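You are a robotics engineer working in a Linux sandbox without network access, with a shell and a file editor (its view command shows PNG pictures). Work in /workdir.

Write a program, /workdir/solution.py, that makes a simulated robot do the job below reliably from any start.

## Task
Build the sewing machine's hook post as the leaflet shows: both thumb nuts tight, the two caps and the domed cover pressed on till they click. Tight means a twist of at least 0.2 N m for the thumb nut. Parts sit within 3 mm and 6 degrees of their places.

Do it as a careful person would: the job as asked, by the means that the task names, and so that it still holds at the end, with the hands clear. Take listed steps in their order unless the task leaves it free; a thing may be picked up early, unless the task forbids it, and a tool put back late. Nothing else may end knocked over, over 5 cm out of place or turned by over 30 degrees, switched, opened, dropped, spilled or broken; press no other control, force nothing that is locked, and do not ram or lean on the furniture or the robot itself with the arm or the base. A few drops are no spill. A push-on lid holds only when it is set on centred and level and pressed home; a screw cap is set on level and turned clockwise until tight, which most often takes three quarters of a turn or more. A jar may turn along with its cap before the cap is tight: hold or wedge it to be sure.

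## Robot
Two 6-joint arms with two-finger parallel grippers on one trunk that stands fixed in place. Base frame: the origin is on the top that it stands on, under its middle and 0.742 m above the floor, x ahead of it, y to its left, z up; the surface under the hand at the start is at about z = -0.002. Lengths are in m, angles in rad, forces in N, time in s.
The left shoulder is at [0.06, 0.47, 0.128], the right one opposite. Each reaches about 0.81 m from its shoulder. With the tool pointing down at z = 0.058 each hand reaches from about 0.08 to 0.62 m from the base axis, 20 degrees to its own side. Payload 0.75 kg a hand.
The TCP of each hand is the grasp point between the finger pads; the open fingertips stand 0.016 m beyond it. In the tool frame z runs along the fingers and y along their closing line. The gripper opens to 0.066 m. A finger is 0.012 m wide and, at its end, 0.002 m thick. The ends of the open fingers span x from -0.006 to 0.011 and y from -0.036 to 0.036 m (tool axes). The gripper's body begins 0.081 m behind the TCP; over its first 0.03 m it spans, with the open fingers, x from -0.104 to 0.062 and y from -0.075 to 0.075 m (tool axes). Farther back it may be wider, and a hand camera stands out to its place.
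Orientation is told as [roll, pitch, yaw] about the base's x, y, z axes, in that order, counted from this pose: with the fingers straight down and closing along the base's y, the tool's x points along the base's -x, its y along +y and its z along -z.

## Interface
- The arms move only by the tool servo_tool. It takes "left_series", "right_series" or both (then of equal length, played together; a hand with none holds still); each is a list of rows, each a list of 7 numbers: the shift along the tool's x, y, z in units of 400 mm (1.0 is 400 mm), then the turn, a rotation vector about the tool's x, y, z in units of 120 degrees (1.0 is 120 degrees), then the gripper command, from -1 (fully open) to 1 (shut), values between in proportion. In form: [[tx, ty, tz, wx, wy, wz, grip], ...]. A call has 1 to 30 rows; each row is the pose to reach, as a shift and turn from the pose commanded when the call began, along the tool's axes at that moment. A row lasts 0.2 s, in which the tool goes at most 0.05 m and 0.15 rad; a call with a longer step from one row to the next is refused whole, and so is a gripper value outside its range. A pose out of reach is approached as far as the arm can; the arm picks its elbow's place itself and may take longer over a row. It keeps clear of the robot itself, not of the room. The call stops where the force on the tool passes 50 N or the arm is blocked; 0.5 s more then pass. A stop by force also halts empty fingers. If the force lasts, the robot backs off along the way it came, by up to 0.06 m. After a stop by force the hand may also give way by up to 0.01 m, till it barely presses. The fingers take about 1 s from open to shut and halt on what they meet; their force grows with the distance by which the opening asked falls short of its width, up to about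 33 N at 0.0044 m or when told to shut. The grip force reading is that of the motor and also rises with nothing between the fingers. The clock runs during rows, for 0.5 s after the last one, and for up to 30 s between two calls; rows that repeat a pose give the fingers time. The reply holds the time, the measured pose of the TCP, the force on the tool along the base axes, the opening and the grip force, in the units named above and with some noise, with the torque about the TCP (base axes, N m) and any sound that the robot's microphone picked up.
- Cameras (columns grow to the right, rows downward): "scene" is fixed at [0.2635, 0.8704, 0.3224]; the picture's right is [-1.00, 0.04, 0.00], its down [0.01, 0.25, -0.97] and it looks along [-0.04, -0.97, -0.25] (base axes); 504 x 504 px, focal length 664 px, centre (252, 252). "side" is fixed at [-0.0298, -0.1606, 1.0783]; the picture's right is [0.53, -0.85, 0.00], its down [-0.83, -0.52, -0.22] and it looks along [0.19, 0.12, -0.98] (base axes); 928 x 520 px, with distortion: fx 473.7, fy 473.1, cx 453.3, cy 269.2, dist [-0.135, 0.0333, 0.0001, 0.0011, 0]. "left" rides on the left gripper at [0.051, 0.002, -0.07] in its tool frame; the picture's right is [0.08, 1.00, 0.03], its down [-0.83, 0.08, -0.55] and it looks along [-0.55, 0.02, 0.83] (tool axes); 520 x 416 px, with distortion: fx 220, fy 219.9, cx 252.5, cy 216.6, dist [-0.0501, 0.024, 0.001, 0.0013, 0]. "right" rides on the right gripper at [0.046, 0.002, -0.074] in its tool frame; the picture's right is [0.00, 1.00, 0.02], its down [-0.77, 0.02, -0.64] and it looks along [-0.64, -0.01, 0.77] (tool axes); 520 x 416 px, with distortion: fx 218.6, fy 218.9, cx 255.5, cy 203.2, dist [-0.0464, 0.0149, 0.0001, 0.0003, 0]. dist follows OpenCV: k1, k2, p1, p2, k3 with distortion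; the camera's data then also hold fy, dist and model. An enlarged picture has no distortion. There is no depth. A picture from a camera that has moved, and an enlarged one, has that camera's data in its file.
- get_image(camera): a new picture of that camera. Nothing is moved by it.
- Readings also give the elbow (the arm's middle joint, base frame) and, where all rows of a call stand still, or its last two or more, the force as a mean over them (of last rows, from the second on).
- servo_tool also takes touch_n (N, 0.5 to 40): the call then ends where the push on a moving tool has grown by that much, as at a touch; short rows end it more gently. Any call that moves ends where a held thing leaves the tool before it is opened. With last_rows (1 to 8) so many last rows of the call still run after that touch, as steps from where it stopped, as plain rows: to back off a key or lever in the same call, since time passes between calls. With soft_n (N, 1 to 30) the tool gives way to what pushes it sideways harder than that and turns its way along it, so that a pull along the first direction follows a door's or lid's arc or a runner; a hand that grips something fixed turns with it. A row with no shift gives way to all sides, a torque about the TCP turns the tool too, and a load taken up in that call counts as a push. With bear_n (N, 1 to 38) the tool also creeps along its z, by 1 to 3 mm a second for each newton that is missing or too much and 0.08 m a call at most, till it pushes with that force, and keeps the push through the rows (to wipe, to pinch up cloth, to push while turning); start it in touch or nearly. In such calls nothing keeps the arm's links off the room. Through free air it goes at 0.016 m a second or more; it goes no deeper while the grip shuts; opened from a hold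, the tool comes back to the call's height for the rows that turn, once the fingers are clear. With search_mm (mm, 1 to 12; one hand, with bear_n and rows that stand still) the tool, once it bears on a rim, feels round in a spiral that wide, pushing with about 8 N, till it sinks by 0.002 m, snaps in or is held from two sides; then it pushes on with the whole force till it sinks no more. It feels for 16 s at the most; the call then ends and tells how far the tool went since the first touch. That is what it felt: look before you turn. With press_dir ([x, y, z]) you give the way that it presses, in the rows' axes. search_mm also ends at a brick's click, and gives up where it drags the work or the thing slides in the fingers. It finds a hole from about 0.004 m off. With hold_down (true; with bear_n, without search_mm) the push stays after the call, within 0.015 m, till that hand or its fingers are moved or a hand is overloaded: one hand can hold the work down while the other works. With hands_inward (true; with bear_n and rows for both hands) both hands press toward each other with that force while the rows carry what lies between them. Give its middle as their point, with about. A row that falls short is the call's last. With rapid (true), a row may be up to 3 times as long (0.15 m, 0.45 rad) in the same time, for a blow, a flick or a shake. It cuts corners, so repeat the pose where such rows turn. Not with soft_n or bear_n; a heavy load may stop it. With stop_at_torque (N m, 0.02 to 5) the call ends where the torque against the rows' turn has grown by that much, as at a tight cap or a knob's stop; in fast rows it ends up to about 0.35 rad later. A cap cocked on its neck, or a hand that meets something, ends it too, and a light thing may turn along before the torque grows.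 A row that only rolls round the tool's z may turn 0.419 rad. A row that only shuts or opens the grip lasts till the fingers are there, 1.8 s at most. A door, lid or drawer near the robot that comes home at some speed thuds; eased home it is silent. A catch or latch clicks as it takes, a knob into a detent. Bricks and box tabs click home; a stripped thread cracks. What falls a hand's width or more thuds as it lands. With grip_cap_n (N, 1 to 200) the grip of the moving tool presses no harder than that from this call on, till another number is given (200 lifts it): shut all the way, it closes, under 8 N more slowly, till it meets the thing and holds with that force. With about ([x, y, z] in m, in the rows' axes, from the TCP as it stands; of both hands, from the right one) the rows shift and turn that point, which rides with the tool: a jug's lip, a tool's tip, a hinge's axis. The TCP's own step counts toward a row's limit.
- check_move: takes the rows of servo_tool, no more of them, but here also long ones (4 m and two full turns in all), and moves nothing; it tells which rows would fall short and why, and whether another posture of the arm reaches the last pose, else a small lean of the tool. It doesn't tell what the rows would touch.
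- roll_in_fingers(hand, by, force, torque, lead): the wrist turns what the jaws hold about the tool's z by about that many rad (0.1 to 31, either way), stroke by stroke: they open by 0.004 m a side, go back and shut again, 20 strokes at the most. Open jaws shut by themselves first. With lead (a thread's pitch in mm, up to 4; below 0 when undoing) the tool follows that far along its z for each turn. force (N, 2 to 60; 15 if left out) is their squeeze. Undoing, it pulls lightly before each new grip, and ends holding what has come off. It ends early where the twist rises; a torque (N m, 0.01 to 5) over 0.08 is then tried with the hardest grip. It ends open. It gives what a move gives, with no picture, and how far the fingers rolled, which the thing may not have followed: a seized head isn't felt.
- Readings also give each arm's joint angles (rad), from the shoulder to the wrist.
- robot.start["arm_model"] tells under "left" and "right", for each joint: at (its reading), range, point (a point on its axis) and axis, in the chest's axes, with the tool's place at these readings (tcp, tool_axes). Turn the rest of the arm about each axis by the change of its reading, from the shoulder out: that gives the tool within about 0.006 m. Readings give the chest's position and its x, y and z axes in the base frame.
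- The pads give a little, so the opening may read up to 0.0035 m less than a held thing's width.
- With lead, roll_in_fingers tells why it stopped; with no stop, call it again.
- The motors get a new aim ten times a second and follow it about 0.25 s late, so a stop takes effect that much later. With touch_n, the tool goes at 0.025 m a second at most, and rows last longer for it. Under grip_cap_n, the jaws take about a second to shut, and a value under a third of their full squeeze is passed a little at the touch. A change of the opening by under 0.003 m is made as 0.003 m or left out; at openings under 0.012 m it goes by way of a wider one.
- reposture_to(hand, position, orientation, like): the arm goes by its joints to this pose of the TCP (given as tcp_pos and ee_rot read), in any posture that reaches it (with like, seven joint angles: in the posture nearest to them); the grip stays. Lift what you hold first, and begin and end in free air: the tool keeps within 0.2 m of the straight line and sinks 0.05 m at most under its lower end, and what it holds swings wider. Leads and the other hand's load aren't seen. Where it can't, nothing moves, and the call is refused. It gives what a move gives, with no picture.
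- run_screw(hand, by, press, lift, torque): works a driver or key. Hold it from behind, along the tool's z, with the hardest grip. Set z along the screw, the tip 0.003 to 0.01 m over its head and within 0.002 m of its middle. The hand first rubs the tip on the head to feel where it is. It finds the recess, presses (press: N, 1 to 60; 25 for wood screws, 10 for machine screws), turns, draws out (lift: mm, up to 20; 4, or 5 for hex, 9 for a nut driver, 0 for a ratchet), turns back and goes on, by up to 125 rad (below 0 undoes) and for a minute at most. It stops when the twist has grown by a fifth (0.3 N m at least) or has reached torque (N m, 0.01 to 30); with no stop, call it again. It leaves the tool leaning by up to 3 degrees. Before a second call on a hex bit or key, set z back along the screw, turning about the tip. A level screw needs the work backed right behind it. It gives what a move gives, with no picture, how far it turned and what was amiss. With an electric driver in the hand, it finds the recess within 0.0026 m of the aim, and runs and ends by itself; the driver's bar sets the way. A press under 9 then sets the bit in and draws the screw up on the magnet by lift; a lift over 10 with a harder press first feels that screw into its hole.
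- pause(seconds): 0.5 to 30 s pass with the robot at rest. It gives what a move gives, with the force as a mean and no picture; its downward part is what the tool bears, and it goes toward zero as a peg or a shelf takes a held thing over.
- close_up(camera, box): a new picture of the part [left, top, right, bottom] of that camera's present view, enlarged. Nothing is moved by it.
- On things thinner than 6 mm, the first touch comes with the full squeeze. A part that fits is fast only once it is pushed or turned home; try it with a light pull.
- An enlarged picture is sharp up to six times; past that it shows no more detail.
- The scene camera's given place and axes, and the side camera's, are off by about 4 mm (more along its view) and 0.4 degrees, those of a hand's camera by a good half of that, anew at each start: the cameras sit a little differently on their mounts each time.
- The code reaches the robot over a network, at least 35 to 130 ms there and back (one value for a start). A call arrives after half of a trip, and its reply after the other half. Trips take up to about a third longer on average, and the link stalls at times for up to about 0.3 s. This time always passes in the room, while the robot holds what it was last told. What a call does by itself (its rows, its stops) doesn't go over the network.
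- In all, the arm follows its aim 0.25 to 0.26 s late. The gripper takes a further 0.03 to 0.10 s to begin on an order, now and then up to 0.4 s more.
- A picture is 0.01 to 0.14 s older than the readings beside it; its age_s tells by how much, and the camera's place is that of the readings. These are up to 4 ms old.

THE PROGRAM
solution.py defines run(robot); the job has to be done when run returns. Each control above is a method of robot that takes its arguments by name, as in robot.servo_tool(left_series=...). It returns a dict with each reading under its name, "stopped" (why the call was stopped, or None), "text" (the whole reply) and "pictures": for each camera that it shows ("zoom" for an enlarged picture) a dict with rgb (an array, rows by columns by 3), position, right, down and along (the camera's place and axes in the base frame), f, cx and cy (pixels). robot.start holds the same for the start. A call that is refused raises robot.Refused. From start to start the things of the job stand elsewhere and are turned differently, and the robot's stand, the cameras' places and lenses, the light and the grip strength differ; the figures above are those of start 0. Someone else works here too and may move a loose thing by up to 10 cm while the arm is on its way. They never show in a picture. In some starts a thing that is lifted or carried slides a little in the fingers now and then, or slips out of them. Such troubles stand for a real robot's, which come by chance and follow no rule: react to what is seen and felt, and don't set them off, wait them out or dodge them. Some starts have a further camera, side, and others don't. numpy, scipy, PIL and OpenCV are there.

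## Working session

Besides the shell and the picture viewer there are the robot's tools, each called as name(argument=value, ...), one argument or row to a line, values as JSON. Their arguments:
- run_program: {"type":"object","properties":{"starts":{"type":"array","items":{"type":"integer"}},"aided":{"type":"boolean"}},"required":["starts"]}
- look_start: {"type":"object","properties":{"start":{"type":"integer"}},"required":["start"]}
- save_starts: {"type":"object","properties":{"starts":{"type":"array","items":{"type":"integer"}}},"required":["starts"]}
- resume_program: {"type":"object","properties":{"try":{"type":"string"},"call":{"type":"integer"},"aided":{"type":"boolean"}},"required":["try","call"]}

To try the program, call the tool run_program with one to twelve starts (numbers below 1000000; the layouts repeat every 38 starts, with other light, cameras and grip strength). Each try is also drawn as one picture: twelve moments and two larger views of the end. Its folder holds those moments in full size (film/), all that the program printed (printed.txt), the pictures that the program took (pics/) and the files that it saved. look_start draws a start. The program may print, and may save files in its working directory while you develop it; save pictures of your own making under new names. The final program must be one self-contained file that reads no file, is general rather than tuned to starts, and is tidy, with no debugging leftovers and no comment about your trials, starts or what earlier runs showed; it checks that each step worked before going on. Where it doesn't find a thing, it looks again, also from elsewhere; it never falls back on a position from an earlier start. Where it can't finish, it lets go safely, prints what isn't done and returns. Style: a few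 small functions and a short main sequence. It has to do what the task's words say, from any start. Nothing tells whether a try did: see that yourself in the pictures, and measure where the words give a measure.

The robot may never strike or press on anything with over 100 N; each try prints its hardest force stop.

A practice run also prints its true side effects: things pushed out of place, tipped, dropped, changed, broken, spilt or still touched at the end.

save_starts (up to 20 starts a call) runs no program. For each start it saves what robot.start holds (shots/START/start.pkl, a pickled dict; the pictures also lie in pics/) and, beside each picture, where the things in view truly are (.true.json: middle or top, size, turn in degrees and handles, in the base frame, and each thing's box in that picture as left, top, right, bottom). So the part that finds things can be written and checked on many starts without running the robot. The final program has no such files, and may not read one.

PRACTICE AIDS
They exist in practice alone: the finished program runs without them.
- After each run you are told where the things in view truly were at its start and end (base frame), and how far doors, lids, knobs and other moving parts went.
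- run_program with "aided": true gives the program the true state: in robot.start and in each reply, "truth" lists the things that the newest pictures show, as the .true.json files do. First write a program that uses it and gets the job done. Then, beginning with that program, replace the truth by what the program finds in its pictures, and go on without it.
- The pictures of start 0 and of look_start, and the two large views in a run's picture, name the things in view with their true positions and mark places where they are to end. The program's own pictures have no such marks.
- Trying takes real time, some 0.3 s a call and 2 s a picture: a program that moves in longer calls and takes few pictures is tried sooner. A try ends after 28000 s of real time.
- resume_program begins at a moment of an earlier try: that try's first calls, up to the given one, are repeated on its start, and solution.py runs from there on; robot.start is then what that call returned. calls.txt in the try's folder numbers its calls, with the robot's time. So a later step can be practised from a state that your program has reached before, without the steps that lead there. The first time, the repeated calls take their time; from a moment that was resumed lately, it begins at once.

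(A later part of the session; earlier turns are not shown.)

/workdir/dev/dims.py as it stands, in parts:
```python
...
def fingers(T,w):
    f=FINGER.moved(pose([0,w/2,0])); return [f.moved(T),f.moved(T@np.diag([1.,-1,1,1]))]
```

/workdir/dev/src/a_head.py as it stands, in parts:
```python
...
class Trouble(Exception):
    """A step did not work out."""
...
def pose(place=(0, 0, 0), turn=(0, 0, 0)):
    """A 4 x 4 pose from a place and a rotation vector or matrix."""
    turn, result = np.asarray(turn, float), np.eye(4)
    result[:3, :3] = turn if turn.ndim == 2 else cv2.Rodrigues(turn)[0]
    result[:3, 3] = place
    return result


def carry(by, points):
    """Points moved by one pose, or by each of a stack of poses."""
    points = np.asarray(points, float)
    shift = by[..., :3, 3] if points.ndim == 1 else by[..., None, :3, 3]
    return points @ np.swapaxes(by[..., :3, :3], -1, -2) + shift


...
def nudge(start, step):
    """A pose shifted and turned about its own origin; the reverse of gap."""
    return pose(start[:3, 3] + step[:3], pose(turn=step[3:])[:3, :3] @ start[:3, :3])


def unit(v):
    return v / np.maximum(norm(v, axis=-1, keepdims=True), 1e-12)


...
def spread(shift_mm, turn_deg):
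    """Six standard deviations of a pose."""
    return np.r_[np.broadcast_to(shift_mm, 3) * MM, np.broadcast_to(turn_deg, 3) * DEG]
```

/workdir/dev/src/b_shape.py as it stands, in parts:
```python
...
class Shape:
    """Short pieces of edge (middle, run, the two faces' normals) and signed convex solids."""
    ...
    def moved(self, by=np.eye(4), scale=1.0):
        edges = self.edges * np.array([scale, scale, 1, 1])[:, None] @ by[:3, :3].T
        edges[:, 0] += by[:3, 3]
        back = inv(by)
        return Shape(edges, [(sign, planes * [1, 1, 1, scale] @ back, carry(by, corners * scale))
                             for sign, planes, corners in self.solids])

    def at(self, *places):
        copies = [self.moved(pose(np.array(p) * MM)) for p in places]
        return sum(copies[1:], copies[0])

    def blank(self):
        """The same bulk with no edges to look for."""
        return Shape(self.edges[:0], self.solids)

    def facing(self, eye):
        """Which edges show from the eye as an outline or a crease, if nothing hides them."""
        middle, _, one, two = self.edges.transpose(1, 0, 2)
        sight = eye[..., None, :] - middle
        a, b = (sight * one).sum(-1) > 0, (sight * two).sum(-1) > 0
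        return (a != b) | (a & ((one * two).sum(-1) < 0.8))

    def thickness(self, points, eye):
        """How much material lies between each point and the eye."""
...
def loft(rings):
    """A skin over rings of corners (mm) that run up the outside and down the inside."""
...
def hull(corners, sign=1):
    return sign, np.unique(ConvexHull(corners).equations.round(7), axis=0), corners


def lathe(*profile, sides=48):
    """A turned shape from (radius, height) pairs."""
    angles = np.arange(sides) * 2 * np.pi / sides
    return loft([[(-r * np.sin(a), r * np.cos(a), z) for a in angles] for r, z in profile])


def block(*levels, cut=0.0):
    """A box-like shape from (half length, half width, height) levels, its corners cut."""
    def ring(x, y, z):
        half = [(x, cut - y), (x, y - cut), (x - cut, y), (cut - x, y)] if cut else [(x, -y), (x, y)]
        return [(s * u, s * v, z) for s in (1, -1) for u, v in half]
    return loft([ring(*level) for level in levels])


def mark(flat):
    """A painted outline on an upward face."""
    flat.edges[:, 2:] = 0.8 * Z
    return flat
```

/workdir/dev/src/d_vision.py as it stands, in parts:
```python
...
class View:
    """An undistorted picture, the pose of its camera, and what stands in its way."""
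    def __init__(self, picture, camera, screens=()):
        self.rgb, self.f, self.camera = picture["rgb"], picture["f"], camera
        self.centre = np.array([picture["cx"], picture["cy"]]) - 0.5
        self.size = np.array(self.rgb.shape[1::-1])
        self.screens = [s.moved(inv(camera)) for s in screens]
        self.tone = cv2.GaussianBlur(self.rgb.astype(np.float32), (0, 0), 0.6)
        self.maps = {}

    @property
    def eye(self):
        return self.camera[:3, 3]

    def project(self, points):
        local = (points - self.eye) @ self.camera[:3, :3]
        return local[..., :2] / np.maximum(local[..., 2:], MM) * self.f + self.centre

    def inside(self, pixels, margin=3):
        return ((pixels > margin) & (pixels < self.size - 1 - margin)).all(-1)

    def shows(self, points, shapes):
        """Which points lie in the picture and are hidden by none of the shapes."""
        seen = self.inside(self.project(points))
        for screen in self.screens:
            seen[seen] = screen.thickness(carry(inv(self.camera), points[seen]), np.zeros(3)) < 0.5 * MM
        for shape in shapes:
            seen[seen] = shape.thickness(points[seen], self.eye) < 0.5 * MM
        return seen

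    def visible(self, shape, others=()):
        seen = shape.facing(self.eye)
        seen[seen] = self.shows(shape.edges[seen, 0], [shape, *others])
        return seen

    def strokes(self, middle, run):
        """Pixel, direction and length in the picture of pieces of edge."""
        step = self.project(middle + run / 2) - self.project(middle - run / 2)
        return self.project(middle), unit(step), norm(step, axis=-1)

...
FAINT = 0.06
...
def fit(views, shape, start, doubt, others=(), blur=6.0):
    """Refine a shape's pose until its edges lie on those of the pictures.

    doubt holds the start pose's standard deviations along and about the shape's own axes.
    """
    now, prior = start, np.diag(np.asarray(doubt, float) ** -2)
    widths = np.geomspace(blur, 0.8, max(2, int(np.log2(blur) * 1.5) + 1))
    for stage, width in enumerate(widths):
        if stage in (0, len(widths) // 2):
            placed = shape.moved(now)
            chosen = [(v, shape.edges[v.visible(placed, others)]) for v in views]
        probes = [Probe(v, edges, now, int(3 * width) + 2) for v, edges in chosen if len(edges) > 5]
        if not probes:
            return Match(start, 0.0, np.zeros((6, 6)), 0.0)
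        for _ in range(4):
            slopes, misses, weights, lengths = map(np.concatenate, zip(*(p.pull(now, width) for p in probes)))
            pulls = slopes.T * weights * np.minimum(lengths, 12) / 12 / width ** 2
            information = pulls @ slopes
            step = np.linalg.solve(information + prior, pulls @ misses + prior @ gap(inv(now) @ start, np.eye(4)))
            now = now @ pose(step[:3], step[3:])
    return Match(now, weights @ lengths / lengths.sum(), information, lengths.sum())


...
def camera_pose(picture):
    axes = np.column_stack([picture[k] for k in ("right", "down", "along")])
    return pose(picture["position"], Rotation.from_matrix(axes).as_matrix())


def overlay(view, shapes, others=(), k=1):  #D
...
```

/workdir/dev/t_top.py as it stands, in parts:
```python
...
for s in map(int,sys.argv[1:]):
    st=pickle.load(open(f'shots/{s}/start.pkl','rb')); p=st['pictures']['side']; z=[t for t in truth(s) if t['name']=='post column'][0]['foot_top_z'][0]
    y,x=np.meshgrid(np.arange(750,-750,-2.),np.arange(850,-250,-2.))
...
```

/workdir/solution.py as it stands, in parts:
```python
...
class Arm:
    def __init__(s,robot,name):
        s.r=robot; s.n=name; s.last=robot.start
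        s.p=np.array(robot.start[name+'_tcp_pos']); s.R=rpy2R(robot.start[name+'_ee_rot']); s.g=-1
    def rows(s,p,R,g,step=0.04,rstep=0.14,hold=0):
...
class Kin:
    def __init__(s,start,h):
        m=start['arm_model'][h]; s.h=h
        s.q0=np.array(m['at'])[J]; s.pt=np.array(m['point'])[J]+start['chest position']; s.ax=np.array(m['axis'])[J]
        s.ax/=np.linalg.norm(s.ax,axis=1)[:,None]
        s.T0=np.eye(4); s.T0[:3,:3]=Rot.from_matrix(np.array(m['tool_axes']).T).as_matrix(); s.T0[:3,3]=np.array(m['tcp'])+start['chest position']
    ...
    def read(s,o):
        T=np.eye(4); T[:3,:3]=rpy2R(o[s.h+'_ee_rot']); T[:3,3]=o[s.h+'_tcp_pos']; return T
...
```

View /workdir/tmp/m1.png

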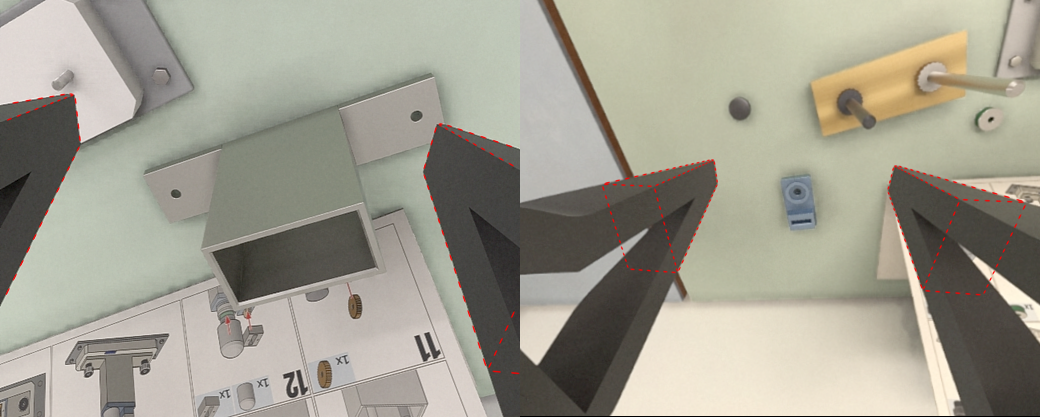

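```bash
cd /workdir; cat > dev/src/c_parts.py <<'E'
# ---------------------------------------------------------------- the parts (mm, at nominal size)

PLATE = (block((135, 45, 0), (135, 45, 7)).blank() + block((108, 38, 7), (108, 38, 29), cut=8)
         + (lathe((9, 29), (8.2, 28.3)).blank() + lathe((8.2, 28.3), (8.2, 10))).at((19, 0, 0), (-19, 0, 0))
         + lathe((3, 29), (3, 47.5), (2, 49.1), sides=24).at((82, 0, 0), (-82, 0, 0))
         + lathe((5.32, 7), (5.32, 11.1), sides=6).at(*itertools.product((122, -122), (28, -28), [0]))
         + mark(block((16.52, 3.74, 29))).at((28.44, -31.71, 0)))

SHAPES = {
    "plate": PLATE,
    "bush": lathe((7.8, 0), (7.8, 18), (11.6, 18), (11.6, 27), (6.2, 27), (5.3, 26), (5.3, 0)),
    "long shaft": lathe((5, 0), (5, 24), (13.3, 24), (13.3, 34), (5, 34), (5, 153), (3, 155)),
    "short shaft": lathe((5, 0), (5, 24), (13.3, 24), (13.3, 34), (5, 34), (5, 134), (3, 136)),
    "column": block((39, 21, 0), (39, 21, 115), (35.5, 17.5, 115), (35.5, 17.5, 0)) + block((29, 21, 0), (29, 21, 7)).at((68, 0, 0), (-68, 0, 0)) + lathe((3.5, 7), (3.5, 0)).at((82, 0, 0), (-82, 0, 0)),
    "nut": lathe((8.5, 0), (8.5, 13), (13, 13), (13, 25), (3.1, 25), (3.1, 0)),
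    "head plate": block((35, 17, 0), (35, 17, 8), (40, 21, 8), (40, 21, 18)) + block((11, 17, 18), (11, 17, 30), (3.5, 13.5, 30), (3.5, 13.5, 20)).at((-22, 0, 0)) + lathe((17, 18), (17, 21), (11.4, 21), (11.4, 17), (5.5, 17), (5.5, 0)).at((19, 0, 0)),
    "bearing": lathe((11, 0), (11, 7), (5.3, 7), (5.3, 0)) + mark(lathe((9.6, 7))) + mark(lathe((7.2, 7))),
    "hook": lathe((16, 0), (16, 16), (13.3, 16), (13.3, 12), (2.6, 12), (2.6, 27)),
    "bobbin": lathe((12.5, 0), (12.5, 11), (3.1, 11), (3.1, 0)),
    "bobbin cap": lathe((13.5, 0), (13.5, 8), (1, 9)),
    "wheel": lathe((12.6, 0), (12.6, 6)).moved(pose([-3 * MM, 0, 13 * MM], Y * np.pi / 2)),
    "needle cap": block((13, 18, 0), (13, 18, 14.5), (4, 13, 14.5), (4, 13, 0)),
    "dome": lathe((21, 0), (21, 40), (19, 47), (12, 51.5), (1, 52.5)),
    "shaft block": block((75, 30, 0), (75, 30, 30)),
    "wheel block": block((30, 25, 0), (30, 25, 14)),
}

LEAFLET = loft([[(200, 0, 0), (200, 183, 0), (-200, 183, 0), (-200, 0, 0)],
                [(200, 178, 252), (200, 183, 252), (-200, 183, 252), (-200, 178, 252)]])
TRUNK = (block((163, 111, -15), (163, 111, 1)).at((0, 470, 0), (0, -470, 0))
         + block((100, 100, 0), (100, 100, 21), cut=55).at((60, 470, 0), (60, -470, 0))
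         + lathe((72, 0), (72, 85), (55, 150), sides=12).at((60, 470, 0), (60, -470, 0))
         + block((70, 55, 0), (70, 55, 72)).at((-70, 470, 0), (-70, -470, 0))
         + lathe((57, -15), (57, 60), (45, 105), sides=16)
         + lathe((25, 80), (25, 800), sides=8).moved(pose([0.025, 0, 0], -20 * DEG * Y))).blank()
FINGERTIP = loft([[(15.4, 2.7, -20), (15.4, 16.4, -20), (-14.7, 19.5, -20), (-14.7, 3.3, -20)],
                  [(8, 0, 16), (8, 1.3, 16), (-2, 1.3, 16), (-2, 0, 16)]])
FINGERTIP.edges = FINGERTIP.edges[FINGERTIP.edges[:, 0, 2] > -15 * MM]
FINGER = loft([[(28, 5, -55), (28, 28, -55), (-29, 28, -55), (-29, 5, -55)],
               [(28, 4, -40), (28, 27, -40), (-24, 27, -40), (-24, 4, -40)],
               [(18.5, 3, -30), (18.5, 24, -30), (-20, 24, -30), (-20, 3, -30)],
               [(8.7, -0.5, 16.5), (8.7, 2, 16.5), (-2.7, 2, 16.5), (-2.7, -0.5, 16.5)]]).blank()


def both_fingers(finger, opening):
    one = finger.moved(pose(Y * opening / 2))
    return one + one.moved(np.diag([1.0, -1, 1, 1]))


E
cat >> dev/src/d_vision.py <<'E'


def edge_map(view, slack):
    """How well each of eight directions matches an edge, on a grid that is slack pixels wide."""
    if slack not in view.maps:
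        small = cv2.resize(view.tone, None, fx=1 / slack, fy=1 / slack, interpolation=cv2.INTER_AREA)
        dx, dy = (cv2.Sobel(small, -1, *order) / 8 for order in ((1, 0), (0, 1)))
        energy = [((dy * np.cos(a) - dx * np.sin(a)) ** 2).sum(2) for a in np.arange(8, dtype=np.float32) * np.pi / 8]
        faint = 3 * FAINT * (small.mean(2) + 20)
        view.maps[slack] = np.array([cv2.GaussianBlur(e / (e + faint + 6 * energy[k - 4]), (0, 0), 0.6)
                                     for k, e in enumerate(energy)])
    return view.maps[slack]


def sweep(view, shape, guesses, reach, slack, others=(), plane=Z, keep=3):
    """Slide each guessed pose by up to reach pixels along a plane; the best (score, pose) pairs."""
    maps, span = edge_map(view, slack), int(np.ceil(reach / slack))
    maps = np.pad(maps, ((0, 0), (2 * span + 1,) * 2, (2 * span + 1,) * 2), constant_values=0.15)
    windows = np.lib.stride_tricks.sliding_window_view(maps, (2 * span + 1,) * 2, (1, 2))
    results, middle = [], shape.edges[:, 0].mean(0)
    for guess in guesses:
        eye = carry(inv(guess), view.eye)
        edges = shape.edges[shape.facing(eye)]
        lengths = norm(np.cross(edges[:, 1], unit(eye - middle)), axis=1).cumsum()
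        edges = edges[np.searchsorted(lengths, np.linspace(0, lengths[-1], 200, endpoint=False))]
        edges = edges[shape.thickness(edges[:, 0], eye) < 0.5 * MM]
        for other in others:
            edges = edges[other.thickness(carry(guess, edges[:, 0]), view.eye) < 0.5 * MM]
        pixels, along, _ = view.strokes(carry(guess, edges[:, 0]), edges[:, 1] @ guess[:3, :3].T)
        direction = np.rint(np.arctan2(along[:, 1], along[:, 0]) * 8 / np.pi).astype(int) % 8
        u, v = np.clip((pixels + 0.5) // slack + span + 1, 0, np.array(windows.shape[2:0:-1]) - 1).astype(int).T
        scores = windows[direction, v, u].sum(0) / (len(u) + 3)
        shift = (np.array(np.unravel_index(scores.argmax(), scores.shape))[::-1] - span) * slack
        old = carry(guess, middle)
        results.append((scores.max(), pose(view.hit(view.project(old) + shift, old, plane) - old) @ guess))
    return sorted(results, key=lambda r: -r[0])[:keep]


E
python3 - <<'E'
p='dev/src/d_vision.py'; s=open(p).read()
s=s.replace('''    def inside(self''','''    def hit(self, pixel, point, normal=Z):
        """Where a pixel's ray meets the plane through a point."""
        ray = self.camera[:3, :3] @ np.r_[(pixel - self.centre) / self.f, 1]
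        return self.eye + ray * ((point - self.eye) @ normal) / (ray @ normal)

    def inside(self''')
open(p,'w').write(s)
E
cat > dev/src/e_arm.py <<'E'
# ---------------------------------------------------------------- one arm

WIDE = 66 * MM
ROW_UNITS = np.repeat([0.4, 120 * DEG], 3)
FINGER_BALLS = np.array([(x, y, z, r) for xs, y, z, r in [
    ((-3.5, 1.5, 6.5), 1.7, 14.3, 1.7), ((-3, 7), 3, 9, 3), ((-2, 7), 6, 0, 5), ((-5, 8), 10, -12, 7),
    ((-9, 9), 13, -27, 9), ((-17, 0, 17), 16, -46, 11), ((-9, 9), 17, -65, 11)] for x in xs]) * MM
HAND_BALLS = np.array([(x, y, -83, 11) for x in (-9, 9) for y in range(-66, 67, 22)]
                      + [(x, y, -96, 6) for x in (-26, 26) for y in (-50, -25, 0, 25, 50)]
                      + [(51, 0, -82, 14), (-93, 0, -113, 25), (-66, 0, -120, 22), (-10, 0, -120, 28),
                         (0, 0, -160, 34), (0, 0, -200, 34)]) * MM


def turns(axis, angles):
    return Rotation.from_rotvec(np.reshape(angles, (-1, 1)) * axis).as_matrix().reshape(*np.shape(angles), 3, 3)


class Arm:
    """An arm and its camera. Poses are true ones; the errors of the readings are kept apart."""

    def __init__(self, robot, side):
        self.robot, self.side, self.reply = robot, side, robot.start
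        model, used = robot.start["arm_model"][side], [0, 1, 3, 4, 5, 6]
        points = np.array([model["point"][k] for k in (1, 3, 5)] + [model["tcp"]]) + robot.start["chest position"]
        self.shoulder, self.links = points[0], norm(np.diff(points, axis=0), axis=1)
        self.note(robot.start)
        zero = (self.solve(self.read) - np.array(model["at"])[used]) * [0, 1, 1, 0, 1, 0]
        self.limits = np.array(model["range"])[used].T + zero + [[0.12], [-0.12]]
        self.limits[0, [2, 4]] = 0.42, 0.25
        self.lens = robot.start["pictures"][side]
        self.given_mount = self.mount = inv(self.read) @ camera_pose(self.lens)
        self.errors, self.fix = np.zeros((5, 6)), np.eye(4)
        self.jaws, self.load, self.grasp, self.clicks = WIDE, None, None, 0

    def chain(self, joints):
        """Hand poses, elbows and wrists for joint angles."""
        q = np.moveaxis(joints, -1, 0)
        upper = turns(Z, q[0]) @ turns(Y, q[1])
        fore = upper @ turns(Y, q[2])
        hand = np.broadcast_to(np.eye(4), (*q.shape[1:], 4, 4)).copy()
        hand[..., :3, :3] = fore @ turns(X, q[3]) @ turns(Y, q[4]) @ turns(X, q[5]) @ turns(Y, np.pi / 2)
        elbow = self.shoulder + upper[..., 0] * self.links[0]
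        wrist = elbow + fore[..., 0] * self.links[1]
        hand[..., :3, 3] = wrist + hand[..., :3, 2] * self.links[2]
        return hand, elbow, wrist

    def solve(self, hand):
        """Joint angles for hand poses, elbow up."""
        a, b, c = self.links
        x, y, z = np.moveaxis(hand[..., :3, 3] - hand[..., :3, 2] * c - self.shoulder, -1, 0)
        bend = np.arccos(np.clip((x * x + y * y + z * z - a * a - b * b) / (2 * a * b), -1, 1))
        pitch = -np.arctan2(z, np.hypot(x, y)) - np.arctan2(b * np.sin(bend), a + b * np.cos(bend))
        m = turns(Y, -pitch - bend) @ turns(Z, -np.arctan2(y, x)) @ hand[..., :3, :3] @ turns(Y, -np.pi / 2)
        return np.stack([np.arctan2(y, x), pitch, bend, np.arctan2(m[..., 1, 0], -m[..., 2, 0]),
                         np.arccos(np.clip(m[..., 0, 0], -1, 1)), np.arctan2(m[..., 0, 1], m[..., 0, 2])], -1)

    def ease(self, joints):
        """How far (rad) the joints are from their limits."""
        return np.minimum(joints - self.limits[0], self.limits[1] - joints).min(-1)

    def error(self, q):
        return sum(e * term for e, term in zip(self.errors, (1, np.sin(q), np.cos(q), np.sin(2 * q), np.cos(2 * q))))

    def true(self, read):
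        q = self.solve(read)
        return self.fix @ self.chain(q + self.error(q))[0]

    def as_read(self, hand):
        q = self.solve(inv(self.fix) @ hand)
        return self.chain(q - self.error(q - self.error(q)))[0]

    @property
    def hand(self):
        return self.true(self.read)

    @property
    def opening(self):
        return self.reply[self.side + "_width"]

    def balls(self, joints, opening, load=None):
        """Centres and radii of balls that fill the fingers, the hand, the load and the forearm."""
        finger = FINGER_BALLS + [0, opening / 2, 0, 0]
        local = np.concatenate([finger, finger * [1, -1, 1, 1], HAND_BALLS] + ([load.balls()] if load else []))
        hand, elbow, wrist = self.chain(joints)
        forearm = np.moveaxis(np.linspace(elbow, wrist, 6, endpoint=False), 0, -2)
        return np.concatenate([carry(hand, local[:, :3]), forearm], -2), np.r_[local[:, 3], [40 * MM] * 6]

    def bulk(self):
        """The arm as an obstacle."""
        hand, elbow, wrist = self.chain(self.solve(self.hand))
        cube = np.array(list(itertools.product((-1, 1), repeat=3))) * 35 * MM
        outline = carry(hand, np.array([(x, y * s, z) for s in (-1, 1) for x, y, z in [
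            (0, 38, 16), (28, 60, -45), (-28, 60, -45), (65, 10, -80), (20, 75, -85), (-20, 75, -85),
            (-115, 22, -95), (-115, 22, -135), (35, 35, -220), (-35, 35, -220)]]) * MM)
        links = [np.r_[self.shoulder + cube, elbow + cube], np.r_[elbow + cube, wrist + cube], outline]
        return Shape(np.zeros((0, 4, 3)), [hull(corners) for corners in links])

    def note(self, reply):
        self.reply = reply
        turn = Rotation.from_euler("xyz", reply[self.side + "_ee_rot"]).as_matrix() @ np.diag([-1, 1, -1])
        self.read = pose(reply[self.side + "_tcp_pos"], turn)

    def send(self, poses, hold=0, **options):
        """Lead the hand through the poses; False if the robot stopped short."""
        poses = list(self.as_read(np.array(poses)))
        while poses:
            steps = (gap(inv(self.read) @ p, np.eye(4)) / ROW_UNITS for p in poses[:30 - hold])
            rows = [[*map(float, step), float(np.clip(1 - 2 * self.jaws / WIDE, -1, 1))]
                    for step in itertools.takewhile(lambda s: norm(s[:3]) < 1 and norm(s[3:]) < 1, steps)]
            poses = poses[len(rows):]
            rows += rows[-1:] * (0 if poses else hold)
            self.note(self.robot.servo_tool(**{self.side + "_series": rows}, **options))
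            DBG.call(self, len(rows), options)  #D
            if self.reply["stopped"] or "out of reach" in self.reply["text"]:
                return False
        return True

    def slide(self, goal, pace=20 * MM, **options):
        """Go straight to a pose, by so much a row."""
        start = self.hand
        step = gap(goal, start)
        count = int(max(norm(step[:3]) / pace, norm(step[3:]) / 0.12)) + 1
        return self.send([nudge(start, step * (k + 1) / count) for k in range(count)], **options)

    def settle(self, goal, doubt, tries=6):
        """Make up for the joints' friction until the hand is within doubt of the goal."""
        for _ in range(tries):
            miss = gap(goal, self.hand)
            if (abs(miss) < doubt).all():
                break
            self.slide(nudge(self.hand, 0.85 * miss), hold=1)

    def set_jaws(self, opening, **options):
        self.jaws = opening
        self.send([self.hand], **options)

    def look(self, points=None, margin=12.0):
        """An enlarged picture of the points, or of all that the camera sees."""
        size = np.array(self.lens["rgb"].shape[1::-1])
        low, high = np.zeros(2), size
        if points is not None:
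            local = carry(inv(self.hand @ self.mount), points)
            flat = local[:, :2] / np.maximum(local[:, 2:], MM)
            square = np.minimum((flat ** 2).sum(1, keepdims=True), 2.5)
            bent = flat * (1 + self.lens["dist"][0] * square + self.lens["dist"][1] * square ** 2)
            pixels = bent * self.lens["f"] + [self.lens["cx"], self.lens["cy"]]
            low, high = np.clip(pixels.min(0) - margin, 0, size), np.clip(pixels.max(0) + margin, 0, size)
        half = size * np.clip(((high - low) / size).max(), 1 / 6, 1) / 2
        middle = np.clip((low + high) / 2, half, size - half)
        box = [int(round(v)) for v in (*(middle - half), *(middle + half))]
        picture = self.robot.close_up(camera=self.side, box=box)["pictures"]["zoom"]
        self.read = camera_pose(picture) @ inv(self.given_mount)
        return View(picture, self.hand @ self.mount, [both_fingers(FINGER, self.opening).moved(self.hand)])


E
python3 - <<'E'
p='dev/src/b_shape.py'; s=open(p).read()
s=s.replace('''    def facing(self''','''    @property
    def corners(self):
        return np.concatenate([corners for _, _, corners in self.solids])

    def balls(self):
        """Small balls spread over the edges."""
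        points = self.edges[:, 0]
        first = np.unique(np.floor(points / (10 * MM)), axis=0, return_index=True)[1]
        return np.c_[points[first], np.full(len(first), MM)]

    def distance(self, points, far):
        """At least how far each point is from the shape, up to far."""
        result, corners = np.full(len(points), far), self.corners
        near = np.flatnonzero(((points > corners.min(0) - far) & (points < corners.max(0) + far)).all(1))
        for sign, planes, _ in self.solids:
            if sign > 0 and len(near):
                result[near] = np.minimum(result[near], (planes[:, :3] @ points[near].T + planes[:, 3:]).max(0))
        return result

    def facing(self''')
open(p,'w').write(s)
E
cat > dev/src/f_bench.py <<'E'
# ---------------------------------------------------------------- the bench

@dataclass(eq=False)
class Thing:
    name: str
    shape: Shape
    pose: np.ndarray

    @property
    def body(self):
        return self.shape.moved(self.pose)

    @property
    def middle(self):
        corners = self.shape.corners
        return carry(self.pose, (corners.min(0) + corners.max(0)) / 2)


class Bench:
    """What is known of the work: the plate, the parts on it, and the loose things around it."""

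    def __init__(self, robot):
        self.arms = [Arm(robot, side) for side in ("left", "right")]
        self.random = np.random.default_rng(0)
        self.scale, self.origin, self.leaflet = 1.0, None, None
        self.built, self.loose, self.sightings = [], [], []
        self.unseen = [block((900, 900, -10), (900, 900, 170))]

    @property
    def level(self):
        return self.origin[2, 3]

    def shape(self, name):
        return SHAPES[name].moved(scale=self.scale)

    def obstacles(self, arm, but=()):
        room = block((900, 700, -50), (900, 700, 0)) + block((900, 50, 0), (900, 50, 900)).at((0, 425, 0))
        leaflet = self.leaflet or LEAFLET.moved(self.origin @ pose(0.14 * Y), 1.25)
        things = [t.body for t in self.built + self.loose if t not in but]
        return [room.moved(self.origin), leaflet, TRUNK, *self.unseen, *things,
                *(other.bulk() for other in self.arms if other is not arm)]


def clearance(arm, joints, obstacles, opening=WIDE, load=None):
    """The room that the arm and its load have in each posture."""
    centres, radii = arm.balls(joints, opening, load)
    points = centres.reshape(-1, 3)
    distance = np.min([shape.distance(points, 0.08) for shape in obstacles], axis=0)
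    return (distance.reshape(centres.shape[:-1]) - radii).min(-1)


def route(bench, arm, goal):
    """A smooth way through joint space to a hand pose that keeps clear of everything."""
    ends = arm.solve(np.array([arm.hand, goal]))
    obstacles = bench.obstacles(arm, [arm.load])
    load = arm.load.shape.moved(arm.grasp) if arm.load else None
    t = np.linspace(0, 1, 41)[:, None]
    line, waves = ends[0] + t * (ends[1] - ends[0]), np.sin(np.pi * t * [1, 2, 3])
    at_ends, eased = clearance(arm, ends, obstacles, arm.opening, load), min(0, arm.ease(ends).min())

    def judge(bends):
        joints = line + waves @ bends
        hands = arm.chain(joints)[0][..., :3, 3]
        away = norm(hands[:, :, None] - hands[:, None, [0, -1]], axis=-1)
        wanted = np.minimum(30 * MM, (at_ends + 0.15 * away).min(-1))
        lack = np.maximum(wanted - clearance(arm, joints, obstacles, arm.opening, load), 0)
        lack += 0.2 * np.maximum(eased - arm.ease(joints), 0)
        length = (np.diff(joints, axis=1) ** 2 @ [3, 3, 2, 1, 1, 0.5]).sum(1)
        return lack.mean(1) + 0.2 * lack.max(1) + 0.002 * length, lack.max(1)

    bends = np.zeros((7, 3, 6))
    bends[:, :, 1] = -np.outer([0, 0.05, 0.1, 0.2, 0.3, 0.45, 0.6], [1, 0, 0.25])
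    for attempt in range(40):
        cost, lack = judge(bends)
        best, lack = bends[cost.argmin()], lack[cost.argmin()]
        if lack < (2 + 0.2 * attempt) * MM:
            t = np.linspace(0, 1, 400)[:, None]
            DBG.log('route', attempt, lack * 1e3) if attempt > 5 else 0  #D
            return ends[0] + t * (ends[1] - ends[0]) + np.sin(np.pi * t * [1, 2, 3]) @ best
        bends = best + bench.random.normal(size=(16, 3, 6)) * np.linspace(0, 0.25, 16)[:, None, None] / [[1], [2], [3]]
    raise Trouble("no clear way for the arm")


def travel(bench, arm, goal):
    """Bring the hand to a pose by a clear way."""
    arm.fix = np.eye(4)
    for _ in range(3):
        joints = route(bench, arm, goal)
        hands = arm.chain(joints)[0]
        shifts = norm(np.diff(hands[:, :3, 3], axis=0), axis=1)
        twists = norm(np.diff(hands[:, :3, :3], axis=0), axis=(1, 2)) / np.sqrt(2)
        effort = np.r_[0, np.max([shifts / 0.035, twists / 0.13, abs(np.diff(joints, axis=0)).max(1) / 0.16], 0).cumsum()]
        marks = np.linspace(0, effort[-1], int(effort[-1]) + 2)[1:]
        if arm.send(hands[np.searchsorted(effort, marks - 1e-9)], hold=2) or norm(gap(goal, arm.hand)) < 0.03:
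            return
    raise Trouble("the arm was stopped on its way")


def vantages(bench, arm, target, near, far, count=1500):
    """Reachable, clear hand poses from which the camera sees a point past the fingers."""
    lean = bench.random.normal(size=(count, 3)) * [0.45, 0.45, 0]
    hands = np.tile(np.eye(4), (count, 1, 1))
    hands[:, :3, :3] = (Rotation.from_rotvec(lean).as_matrix() @ turns(Z, bench.random.uniform(0, 7, count))
                        @ np.diag([-1, 1, -1]))
    sight = arm.mount[:3, 3] + bench.random.uniform(near, far, (count, 1)) * unit(Z - 0.12 * X)
    hands[:, :3, 3] = target - np.einsum("nij,nj->ni", hands[:, :3, :3], sight)
    hands = hands[arm.ease(arm.solve(hands)) > 0.1]
    return hands[clearance(arm, arm.solve(hands), bench.obstacles(arm)) > 25 * MM]


def park(bench, arm):
    """Fold the arm away in front of its own shoulder."""
    home = pose(arm.shoulder + [0.2, 0, 0.16], np.diag([-1, 1, -1]))
    if norm(gap(home, arm.hand)[:3]) > 0.04:
        travel(bench, arm, home)


def take_turn(bench, arm):
    """Clear the bench for one arm."""
    for other in bench.arms:
        if other is not arm:
            park(bench, other)


# ---------------------------------------------------------------- calibration

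def find_fingers(arm):
    """Correct the camera's place on the hand by where it sees the fingertips."""
    tips = both_fingers(FINGERTIP, arm.opening)
    view = arm.look(carry(arm.hand, tips.edges[tips.edges[:, 0, 2] > 0, 0]))
    match = max((fit([view], tips, arm.hand @ pose(Z * z * MM), spread(2.5, 0.15), blur=16) for z in (-3, 0, 3)),
                key=lambda m: m.quality)
    DBG.log('fingers', arm.side, match.quality, gap(inv(arm.hand) @ match.pose, np.eye(4)) * 1e3)  #D
    if match.quality > 0.55:
        arm.mount = inv(match.pose) @ view.camera
    arm.seen_mount = arm.mount


def find_plate(bench):
    """A first pose of the plate, from whichever hand sees it best."""
    for _ in range(4):
        matches = []
        for arm in bench.arms:
            view = arm.look()
            places = [view.hit(view.size * [u, 0.2], np.zeros(3)) for u in (0.25, 0.5, 0.75)]
            guesses = [pose(p, Z * a * DEG) for p in places for a in range(0, 360, 4)]
            for _, guess in sweep(view, PLATE, guesses, 90, 3, keep=6):
                matches += [fit([view], PLATE, guess @ pose(turn=Z * a), spread(20, 4), blur=8) for a in (0, np.pi)]
        best = max(matches, key=lambda m: m.quality * min(m.length / 600, 1))
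        DBG.log('plate', best.quality, best.length, gap(best.pose, np.eye(4)))  #D
        if best.quality > 0.65:
            bench.origin = pose(best.pose[:3, 3], Z * np.arctan2(best.pose[1, 0], best.pose[0, 0]))
            return
        for arm in bench.arms:
            arm.slide(pose(0.03 * X) @ arm.hand @ pose(turn=0.25 * Z))
    raise Trouble("the base plate is not to be seen")


def sight_plate(bench, arm):
    """Measure the plate from where the hand is, and renew the calibration."""
    plate, first = bench.shape("plate"), sum(s[0] is arm for s in bench.sightings) < 2
    view = arm.look(carry(bench.origin, plate.corners), 40 if first else 5)
    guesses = [bench.origin @ pose(turn=Z * a * DEG) for a in (range(-12, 13, 3) if first else [0])]
    match = max((fit([view], plate, guess, spread(15, 4 if first else 1.5), blur=8)
                 for _, guess in sweep(view, plate, guesses, 75, 3)), key=lambda m: m.quality)
    DBG.log('sight', arm.side, match.quality, gap(match.pose, bench.origin) * 1e3)  #D
    if match.quality > 0.65:
        weight = np.linalg.cholesky(inv(inv(match.information + np.eye(6)) + np.diag(spread(0.2, 0.05) ** 2))).T
        seen = inv(view.camera) @ match.pose
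        bench.sightings.append((arm, arm.read, pose(seen[:3, 3] / bench.scale, seen[:3, :3]), weight))
        adjust(bench)


def adjust(bench):
    """The joint errors, camera mounts, plate pose and size of the parts that best explain all sightings."""
    start, sizes = bench.origin, np.array([0.04, 0.004, 0.004, 0.003, 0.003])[:, None]

    def misfit(x):
        bench.origin, bench.scale = nudge(start, np.r_[x[:3], 0, 0, x[3]] * 0.01), 1 + 0.05 * x[4]
        misses = [x[4:], [(bench.level + 0.005) / 0.006]]
        for arm, own in zip(bench.arms, x[5:].reshape(2, 6, 6)):
            step = own[5] * spread(0.4, 0.25)
            arm.errors, arm.mount = own[:5] * sizes, pose(step[:3], step[3:]) @ arm.seen_mount
            sightings = [s[1:] for s in bench.sightings if s[0] is arm]
            if sightings:
                reads, seen, weights = map(np.array, zip(*sightings))
                off = inv(bench.origin) @ arm.true(reads) @ arm.mount @ seen
                off = np.einsum("nij,nj->ni", weights, np.c_[off[:, :3, 3], Rotation.from_matrix(off[:, :3, :3]).as_rotvec()])
                misses.append((off / (1 + (off / 4) ** 2) ** 0.25).ravel())
        return np.concatenate(misses)

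    misfit(least_squares(misfit, np.zeros(77), max_nfev=25).x)
    bench.built = [Thing("plate", bench.shape("plate"), bench.origin)]


def calibrate(bench):
    """Learn where each hand truly is by looking at the plate in many postures."""
    for arm in bench.arms:
        side = np.sign(arm.shoulder[1])
        arm.slide(pose([0.3, 0.14 * side, 0.27], turns(Z, -0.95 * side) @ turns(Y, -0.3) @ np.diag([-1, 1, -1])),
                  pace=30 * MM, hold=2)
        find_fingers(arm)
    find_plate(bench)
    for arm in bench.arms:
        sight_plate(bench, arm)
    for arm in bench.arms:
        take_turn(bench, arm)
        hands = vantages(bench, arm, bench.origin[:3, 3], 0.26, 0.36)
        joints, visited = arm.solve(hands) * [3, 2, 2, 1, 1, 0.4], [arm.solve(arm.hand) * [3, 2, 2, 1, 1, 0.4]]
        chosen = []
        for _ in range(7):
            chosen.append(norm(joints[:, None] - np.array(visited), axis=2).min(1).argmax())
            visited.append(joints[chosen[-1]])
        for k in sorted(chosen, key=lambda k: joints[k, 5]):
            travel(bench, arm, hands[k])
            sight_plate(bench, arm)
        if sum(s[0] is arm for s in bench.sightings) < 4:
            raise Trouble(f"the {arm.side} hand could not be calibrated")
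    DBG.log('calibrated', bench.scale, gap(bench.origin, np.eye(4)) * 1e3, [a.errors[0] * 1e3 for a in bench.arms])  #D


E
cat > dev/src/dbg.py <<'E'
class _Debug:
    def __init__(s): s.t0=time.time(); s.n=0; s.calls=0; s.data=[]; s.truth=None; s.sim=0; s.verbose=False
    def wrap(s,robot):
        np.set_printoptions(precision=2,suppress=True,linewidth=200)
        class W:
            start=robot.start; Refused=robot.Refused
            def __getattr__(w,name):
                def f(**k):
                    s.calls+=1; o=getattr(robot,name)(**k)
                    s.truth=o.get('truth') or s.truth; s.sim=o.get('time_s',s.sim); return o
                return f
        s.truth=robot.start.get('truth'); s.robot=W(); s.f=open('log.txt','w'); return s.robot
    def log(s,*a):
        print('[%d %.0fs %.0fr]'%(s.calls,s.sim,time.time()-s.t0),*[('%.3g'%x if isinstance(x,float) else x) for x in a],file=s.f,flush=True)
    def call(s,arm,n,opt):
        o=arm.reply; extra=[l for l in o['text'].split('\n') if not l.startswith(('time_s','left_','right_','chest','left joints','right joints'))]
        if extra or s.verbose: s.log('   call',arm.side[0],n,opt or '',arm.hand[:3,3]*1e3,'F',o[arm.side+'_force'],'T',o[arm.side+'_ft_torque'],'w',arm.opening*1e3,o[arm.side+'_grip_force'],*extra)
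    def pic(s,tag,view,shapes=(),others=()):
        cv2.imwrite('v%04d_%s.jpg'%(s.calls,tag.replace(' ','_')),overlay(view,list(shapes),others),[1,90])
    def keep(s,tag,view,**k):
        s.data.append(dict(tag=tag,call=s.calls,f=view.f,cx=view.centre[0]+.5,cy=view.centre[1]+.5,camera=view.camera,screens=[x.moved(view.camera).solids for x in view.screens],**k))
    def dump(s): pickle.dump(s.data,open('data.pkl','wb'))
    def shot(s,tag,P,k=6,cams=('scene','side')):
        for cam in cams:
            p=s.robot.start['pictures'].get(cam)
            if p is None: continue
            d=np.array(P)-p['position']; x,y=d@p['right']/(d@p['along']),d@p['down']/(d@p['along']); r=x*x+y*y
            if 'dist' in p: m=1+p['dist'][0]*r+p['dist'][1]*r*r; x*=m; y*=m
            H,W=p['rgb'].shape[:2]; u=np.clip(x*p['f']+p['cx'],W/2/k,W-W/2/k); v=np.clip(y*p['f']+p['cy'],H/2/k,H-H/2/k)
            z=s.robot.close_up(camera=cam,box=[int(u-W/2/k),int(v-H/2/k),int(u+W/2/k),int(v+H/2/k)])['pictures']['zoom']
            im=z['rgb'][...,::-1]; c=max(0,(im.shape[1]-520)//2)
            cv2.imwrite('v%04d_%s_%s.jpg'%(s.calls,tag.replace(' ','_'),cam),(255*(im[:,c:c+520]/255.)**.7).astype(np.uint8),[1,90])
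DBG=_Debug()
TRUE_NAMES={'flanged bush':'bush','short feed shaft':'short shaft','long hook shaft':'long shaft','post column':'column','head plate':'head plate','ball bearing':'bearing','rotary hook':'hook','green bobbin':'bobbin','feed wheel':'wheel','thumb nut':'nut','bobbin cap':'bobbin cap','needle plate cap':'needle cap','domed cover':'dome','shaft block':'shaft block','slotted block':'wheel block'}
E
cat > dev/build.py <<'E'
import sys,glob,re
# usage: build.py main.py [final]
fs=sorted(f for f in glob.glob('/workdir/dev/src/[a-y]_*.py'))
final=len(sys.argv)>2
src=''.join(open(f).read() for f in fs[:1]+([] if final else ['/workdir/dev/src/dbg.py'])+fs[1:]+[sys.argv[1]])
if final: src=re.sub(r'\n{4,}','\n\n\n',''.join(l for l in src.splitlines(True) if not l.rstrip().endswith('#D')))
compile(src,'solution.py','exec'); open('/workdir/solution.py','w').write(src); print(len(src.splitlines()),'lines')
E
cat > dev/m_collect.py <<'E'
def from_truth(bench,truth):
    T={}
    for t in truth:
        n=TRUE_NAMES.get(t['name'])
        if n and 'block' not in n:
            sh=bench.shape(n); c=sh.corners; R=turns(Z,t['yaw']*DEG)@(turns(Y,np.pi/2) if n=='dome' else np.eye(3))
            bench.loose.append(Thing(n,sh,pose(t['centre']-R@(c.min(0)+c.max(0))/2,R))); T[n]=bench.loose[-1].pose
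    a,b=T['long shaft'][:3,3],T['short shaft'][:3,3]
    bench.loose.append(Thing('shaft block',bench.shape('shaft block'),pose([*((a+b)/2)[:2],bench.level],Z*np.arctan2(*(a-b)[1::-1]))))
    bench.loose.append(Thing('wheel block',bench.shape('wheel block'),pose([*T['wheel'][:2,3],bench.level],T['wheel'][:3,:3])))
    bench.unseen=[]
def run(robot):
    robot=DBG.wrap(robot); bench=Bench(robot)
    try:
        calibrate(bench); from_truth(bench,robot.start['truth']); done=set()
        for t in sorted(bench.loose,key=lambda t:t.middle[1]):
            if t.name in done: continue
            done.add(t.name); arm=bench.arms[int(t.middle[1]<0)]; take_turn(bench,arm); r=np.ptp(t.shape.corners,axis=0).max()
            H=vantages(bench,arm,t.middle,0.11+r*.6,0.16+r,4000); eyes=(H@arm.mount)[:,:3,3]; obs=bench.obstacles(arm,[t]+[u for u in bench.loose if norm(u.middle-t.middle)<.02])
            ok=[all(o.thickness(t.middle[None]+[0,0,.003],e)[0]<MM for o in obs) for e in eyes[:300]]; H=H[:300][ok]; d=unit(eyes[:300][ok]-t.middle)
            if not len(H): DBG.log('none',t.name); continue
            ch=[d[:,2].argmax()]
            for _ in range(3): ch.append(norm(d[:,None]-d[ch],axis=2).min(1).argmax())
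            for k in ch:
                travel(bench,arm,H[k]); v=arm.look(t.body.corners,10); DBG.keep(t.name,v,pose=t.pose,scale=bench.scale); DBG.pic(t.name,v,[t.body])
            DBG.log('did',t.name)
    except Exception: DBG.log(traceback.format_exc())
    DBG.dump()
E
python3 dev/build.py dev/m_collect.py
```

```text
834 lines
```

run_program(
  starts=[6,4],
  aided=true,
)

```text
start 6: the program ran to its end; ended at 157 s after 77 calls; force stops 0; side effects: none; picture: runs/008_start6/film.png
truly, at the start (base frame, m): flanged bush middle [0.198, 0.105, 0.005], turned -167.0 degrees; short feed shaft middle [0.417, -0.274, 0.065], turned -140.0 degrees; flanged bush middle [0.179, -0.016, 0.005], turned -178.0 degrees; long hook shaft middle [0.339, -0.269, 0.074], turned 166.0 degrees; post column middle [0.366, 0.26, 0.049], turned -98.0 degrees; head plate middle [0.174, -0.283, 0.007], turned 22.0 degrees; ball bearing middle [0.361, -0.128, -0.005], turned 24.0 degrees; rotary hook middle [0.096, -0.291, 0.005], turned -53.0 degrees; green bobbin middle [0.245, 0.52, -0.003], turned -177.0 degrees; feed wheel middle [0.183, 0.267, 0.01], turned 78.0 degrees; thumb nut middle [0.27, 0.428, 0.004], turned 33.0 degrees; thumb nut middle [0.064, 0.213, 0.004], turned 55.0 degrees; bobbin cap middle [0.323, -0.011, -0.004], turned 150.0 degrees; needle plate cap middle [-0.047, -0.095, -0.001], turned -116.0 degrees; domed cover middle [0.113, -0.008, 0.013], turned -26.0 degrees; leaflet middle [0.529, 0.088, 0.13], turned -92.0 degrees
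truly, at the end (base frame, m): flanged bush middle [0.198, 0.105, 0.005], turned -167.0 degrees; short feed shaft middle [0.417, -0.274, 0.065], turned -140.0 degrees; flanged bush middle [0.179, -0.016, 0.005], turned -178.0 degrees; long hook shaft middle [0.339, -0.269, 0.074], turned 166.0 degrees; post column middle [0.366, 0.26, 0.049], turned -98.0 degrees; head plate middle [0.174, -0.283, 0.007], turned 22.0 degrees; ball bearing middle [0.361, -0.128, -0.005], turned 24.0 degrees; rotary hook middle [0.096, -0.291, 0.005], turned -53.0 degrees; green bobbin middle [0.245, 0.52, -0.003], turned -177.0 degrees; feed wheel middle [0.183, 0.267, 0.01], turned 78.0 degrees; thumb nut middle [0.27, 0.428, 0.004], turned 33.0 degrees; thumb nut middle [0.064, 0.213, 0.004], turned 55.0 degrees; bobbin cap middle [0.323, -0.011, -0.004], turned 150.0 degrees; needle plate cap middle [-0.047, -0.095, -0.001], turned -116.0 degrees; domed cover middle [0.113, -0.008, 0.013], turned -26.0 degrees; shaft block middle [0.378, -0.272, 0.007], turned -3.0 degrees

start 4: the program ran to its end; ended at 274 s after 125 calls; force stops 0; side effects: none; picture: runs/008_start4/film.png
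truly, at the start (base frame, m): flanged bush middle [0.358, 0.288, 0.008], turned -118.0 degrees; short feed shaft middle [0.306, 0.22, 0.073], turned 4.0 degrees; flanged bush middle [0.337, -0.256, 0.008], turned 6.0 degrees; long hook shaft middle [0.289, 0.304, 0.083], turned 137.0 degrees; post column middle [0.452, -0.351, 0.056], turned -173.0 degrees; head plate middle [-0.052, -0.194, 0.01], turned -26.0 degrees; ball bearing middle [0.351, -0.127, -0.002], turned -151.0 degrees; rotary hook middle [0.14, -0.05, 0.008], turned -180.0 degrees; green bobbin middle [0.037, 0.072, 0.0], turned 92.0 degrees; feed wheel middle [0.22, 0.128, 0.014], turned -88.0 degrees; thumb nut middle [0.161, 0.035, 0.007], turned 54.0 degrees; thumb nut middle [0.408, -0.034, 0.007], turned 64.0 degrees; bobbin cap middle [0.192, -0.215, -0.001], turned -74.0 degrees; needle plate cap middle [0.407, -0.146, 0.002], turned -161.0 degrees; domed cover middle [0.115, -0.206, 0.016], turned -145.0 degrees; leaflet middle [0.524, 0.032, 0.12], turned -80.0 degrees
truly, at the end (base frame, m): flanged bush middle [0.358, 0.288, 0.008], turned -118.0 degrees; short feed shaft middle [0.306, 0.22, 0.073], turned 4.0 degrees; flanged bush middle [0.337, -0.256, 0.008], turned 6.0 degrees; long hook shaft middle [0.289, 0.304, 0.083], turned 137.0 degrees; post column middle [0.452, -0.351, 0.056], turned -173.0 degrees; head plate middle [-0.052, -0.194, 0.01], turned -26.0 degrees; ball bearing middle [0.351, -0.127, -0.002], turned -151.0 degrees; rotary hook middle [0.14, -0.05, 0.008], turned -180.0 degrees; green bobbin middle [0.037, 0.072, 0.0], turned 92.0 degrees; feed wheel middle [0.22, 0.128, 0.014], turned -88.0 degrees; thumb nut middle [0.161, 0.035, 0.007], turned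 54.0 degrees; thumb nut middle [0.408, -0.034, 0.007], turned 64.0 degrees; bobbin cap middle [0.192, -0.215, -0.001], turned -74.0 degrees; needle plate cap middle [0.407, -0.146, 0.002], turned -161.0 degrees; domed cover middle [0.115, -0.206, 0.016], turned -145.0 degrees; slotted block middle [0.222, 0.128, 0.002], turned -86.0 degrees
```

```bash
cd /workdir; cat runs/008_start6/log.txt | cut -c1-220; tail -22 runs/008_start4/log.txt | cut -c1-220
```

```text
[2 3s 2r] fingers left 0.944 [-2.1  -0.22  1.75  1.2  -0.97 -0.34]
[4 6s 4r] fingers right 0.904 [ 3.03  0.68 -0.62 -0.98  0.09  1.97]
[6 6s 5r] plate 0.52 736 [ 0.46  0.   -0.03  0.13  0.08  1.61]
[10 9s 9r] plate 0.745 796 [ 0.24  0.11 -0.01  0.03  0.   -1.54]
[11 9s 9r] sight left 0.904 [ 11.99   3.92  -5.43  30.61  25.21 -69.78]
[12 9s 10r] sight right 0.861 [-21.08   8.44  -3.99  21.3  -21.33  69.84]
[16 20s 16r] sight left 0.861 [ 3.47  2.03  0.41 -3.2  -4.87 -5.23]
[18 24s 18r] sight left 0.859 [ 1.43 -1.25  1.96 -1.91 -4.4   7.57]
[20 27s 20r] sight left 0.846 [-0.07  1.07 -0.53  1.01  3.32  1.7 ]
[23 34s 24r] sight left 0.868 [ 0.05 -0.96  0.36 -6.17 -3.97  2.06]
[25 37s 27r] sight left 0.873 [ -1.24  -1.54  -0.17 -10.52   8.2   -1.84]
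[27 40s 29r] sight left 0.877 [-0.67  0.24 -0.1  -6.39 -3.24  0.55]
[29 44s 32r] sight left 0.875 [-0.39 -0.75  0.52 -2.29  5.54 -2.06]
[34 61s 40r] sight right 0.867 [ 6.37 -1.53 -1.28 -9.46 -1.94 -1.55]
[36 64s 45r] sight right 0.886 [  3.04   2.33   2.14   3.59 -11.82  -8.3 ]
[38 67s 47r] sight right 0.89 [  1.55   1.97   2.33  11.5  -11.87   0.86]
[40 70s 49r] sight right 0.912 [ 0.37 -0.01  0.21 -3.73  0.38  4.44]
[42 74s 52r] sight right 0.862 [ 1.34 -1.    0.53 -3.88 -2.66  9.56]
[44 79s 54r] sight right 0.914 [  0.34  -0.43   0.24  -1.16   4.86 -11.49]
[46 81s 56r] sight right 0.881 [ 0.19  0.44  0.49  1.23 -9.16 -2.65]
[46 81s 57r] calibrated 1 [  253.5     97.25   -12.15    -0.      -0.   -1623.47] [array([ -4.06,  -5.97,   5.75, -11.92, -32.97,  13.62]), array([-15.72,  -1.67,  -6.27, -10.81,  35.27,  74.79])]
[56 102s 69r] did hook
[67 130s 86r] did head plate
[77 157s 101r] Traceback (most recent call last):
  File "solution.py", line 831, in run
    travel(bench,arm,H[k]); v=arm.look(t.body.corners,10); DBG.keep(t.name,v,pose=t.pose,scale=bench.scale); DBG.pic(t.name,v,[t.body])
    ~~~~~~^^^^^^^^^^^^^^^^
  File "solution.py", line 679, in travel
    if arm.send(hands[np.searchsorted(effort, marks - 1e-9)], hold=2) or norm(gap(goal, arm.hand)) < 0.03:
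       ~~~~~~~~^^^^^^^^^^^^^^^^^^^^^^^^^^^^^^^^^^^^^^^^^^^^^^^^^^^^^^
  File "solution.py", line 542, in send
    self.note(self.robot.servo_tool(**{self.side + "_series": rows}, **options))
              ~~~~~~~~~~~~~~~~~~~~~^^^^^^^^^^^^^^^^^^^^^^^^^^^^^^^^^^^^^^^^^^^^
  File "solution.py", line 71, in f
    s.calls+=1; o=getattr(robot,name)(**k)
                  ~~~~~~~~~~~~~~~~~~~^^^^^
           ~~~~~~~~~~~~^^
Refused: row 1 steps farther than a row can; nothing moved

[106 231s 149r] none bobbin
[117 257s 163r] did wheel
[125 274s 172r] Traceback (most recent call last):
  File "solution.py", line 831, in run
    travel(bench,arm,H[k]); v=arm.look(t.body.corners,10); DBG.keep(t.name,v,pose=t.pose,scale=bench.scale); DBG.pic(t.name,v,[t.body])
    ~~~~~~^^^^^^^^^^^^^^^^
  File "solution.py", line 679, in travel
    if arm.send(hands[np.searchsorted(effort, marks - 1e-9)], hold=2) or norm(gap(goal, arm.hand)) < 0.03:
       ~~~~~~~~^^^^^^^^^^^^^^^^^^^^^^^^^^^^^^^^^^^^^^^^^^^^^^^^^^^^^^
  File "solution.py", line 542, in send
    self.note(self.robot.servo_tool(**{self.side + "_series": rows}, **options))
              ~~~~~~~~~~~~~~~~~~~~~^^^^^^^^^^^^^^^^^^^^^^^^^^^^^^^^^^^^^^^^^^^^
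  File "solution.py", line 71, in f
    s.calls+=1; o=getattr(robot,name)(**k)
                  ~~~~~~~~~~~~~~~~~~~^^^^^
           ~~~~~~~~~~~~^^
Refused: row 1 steps farther than a row can; nothing moved
```

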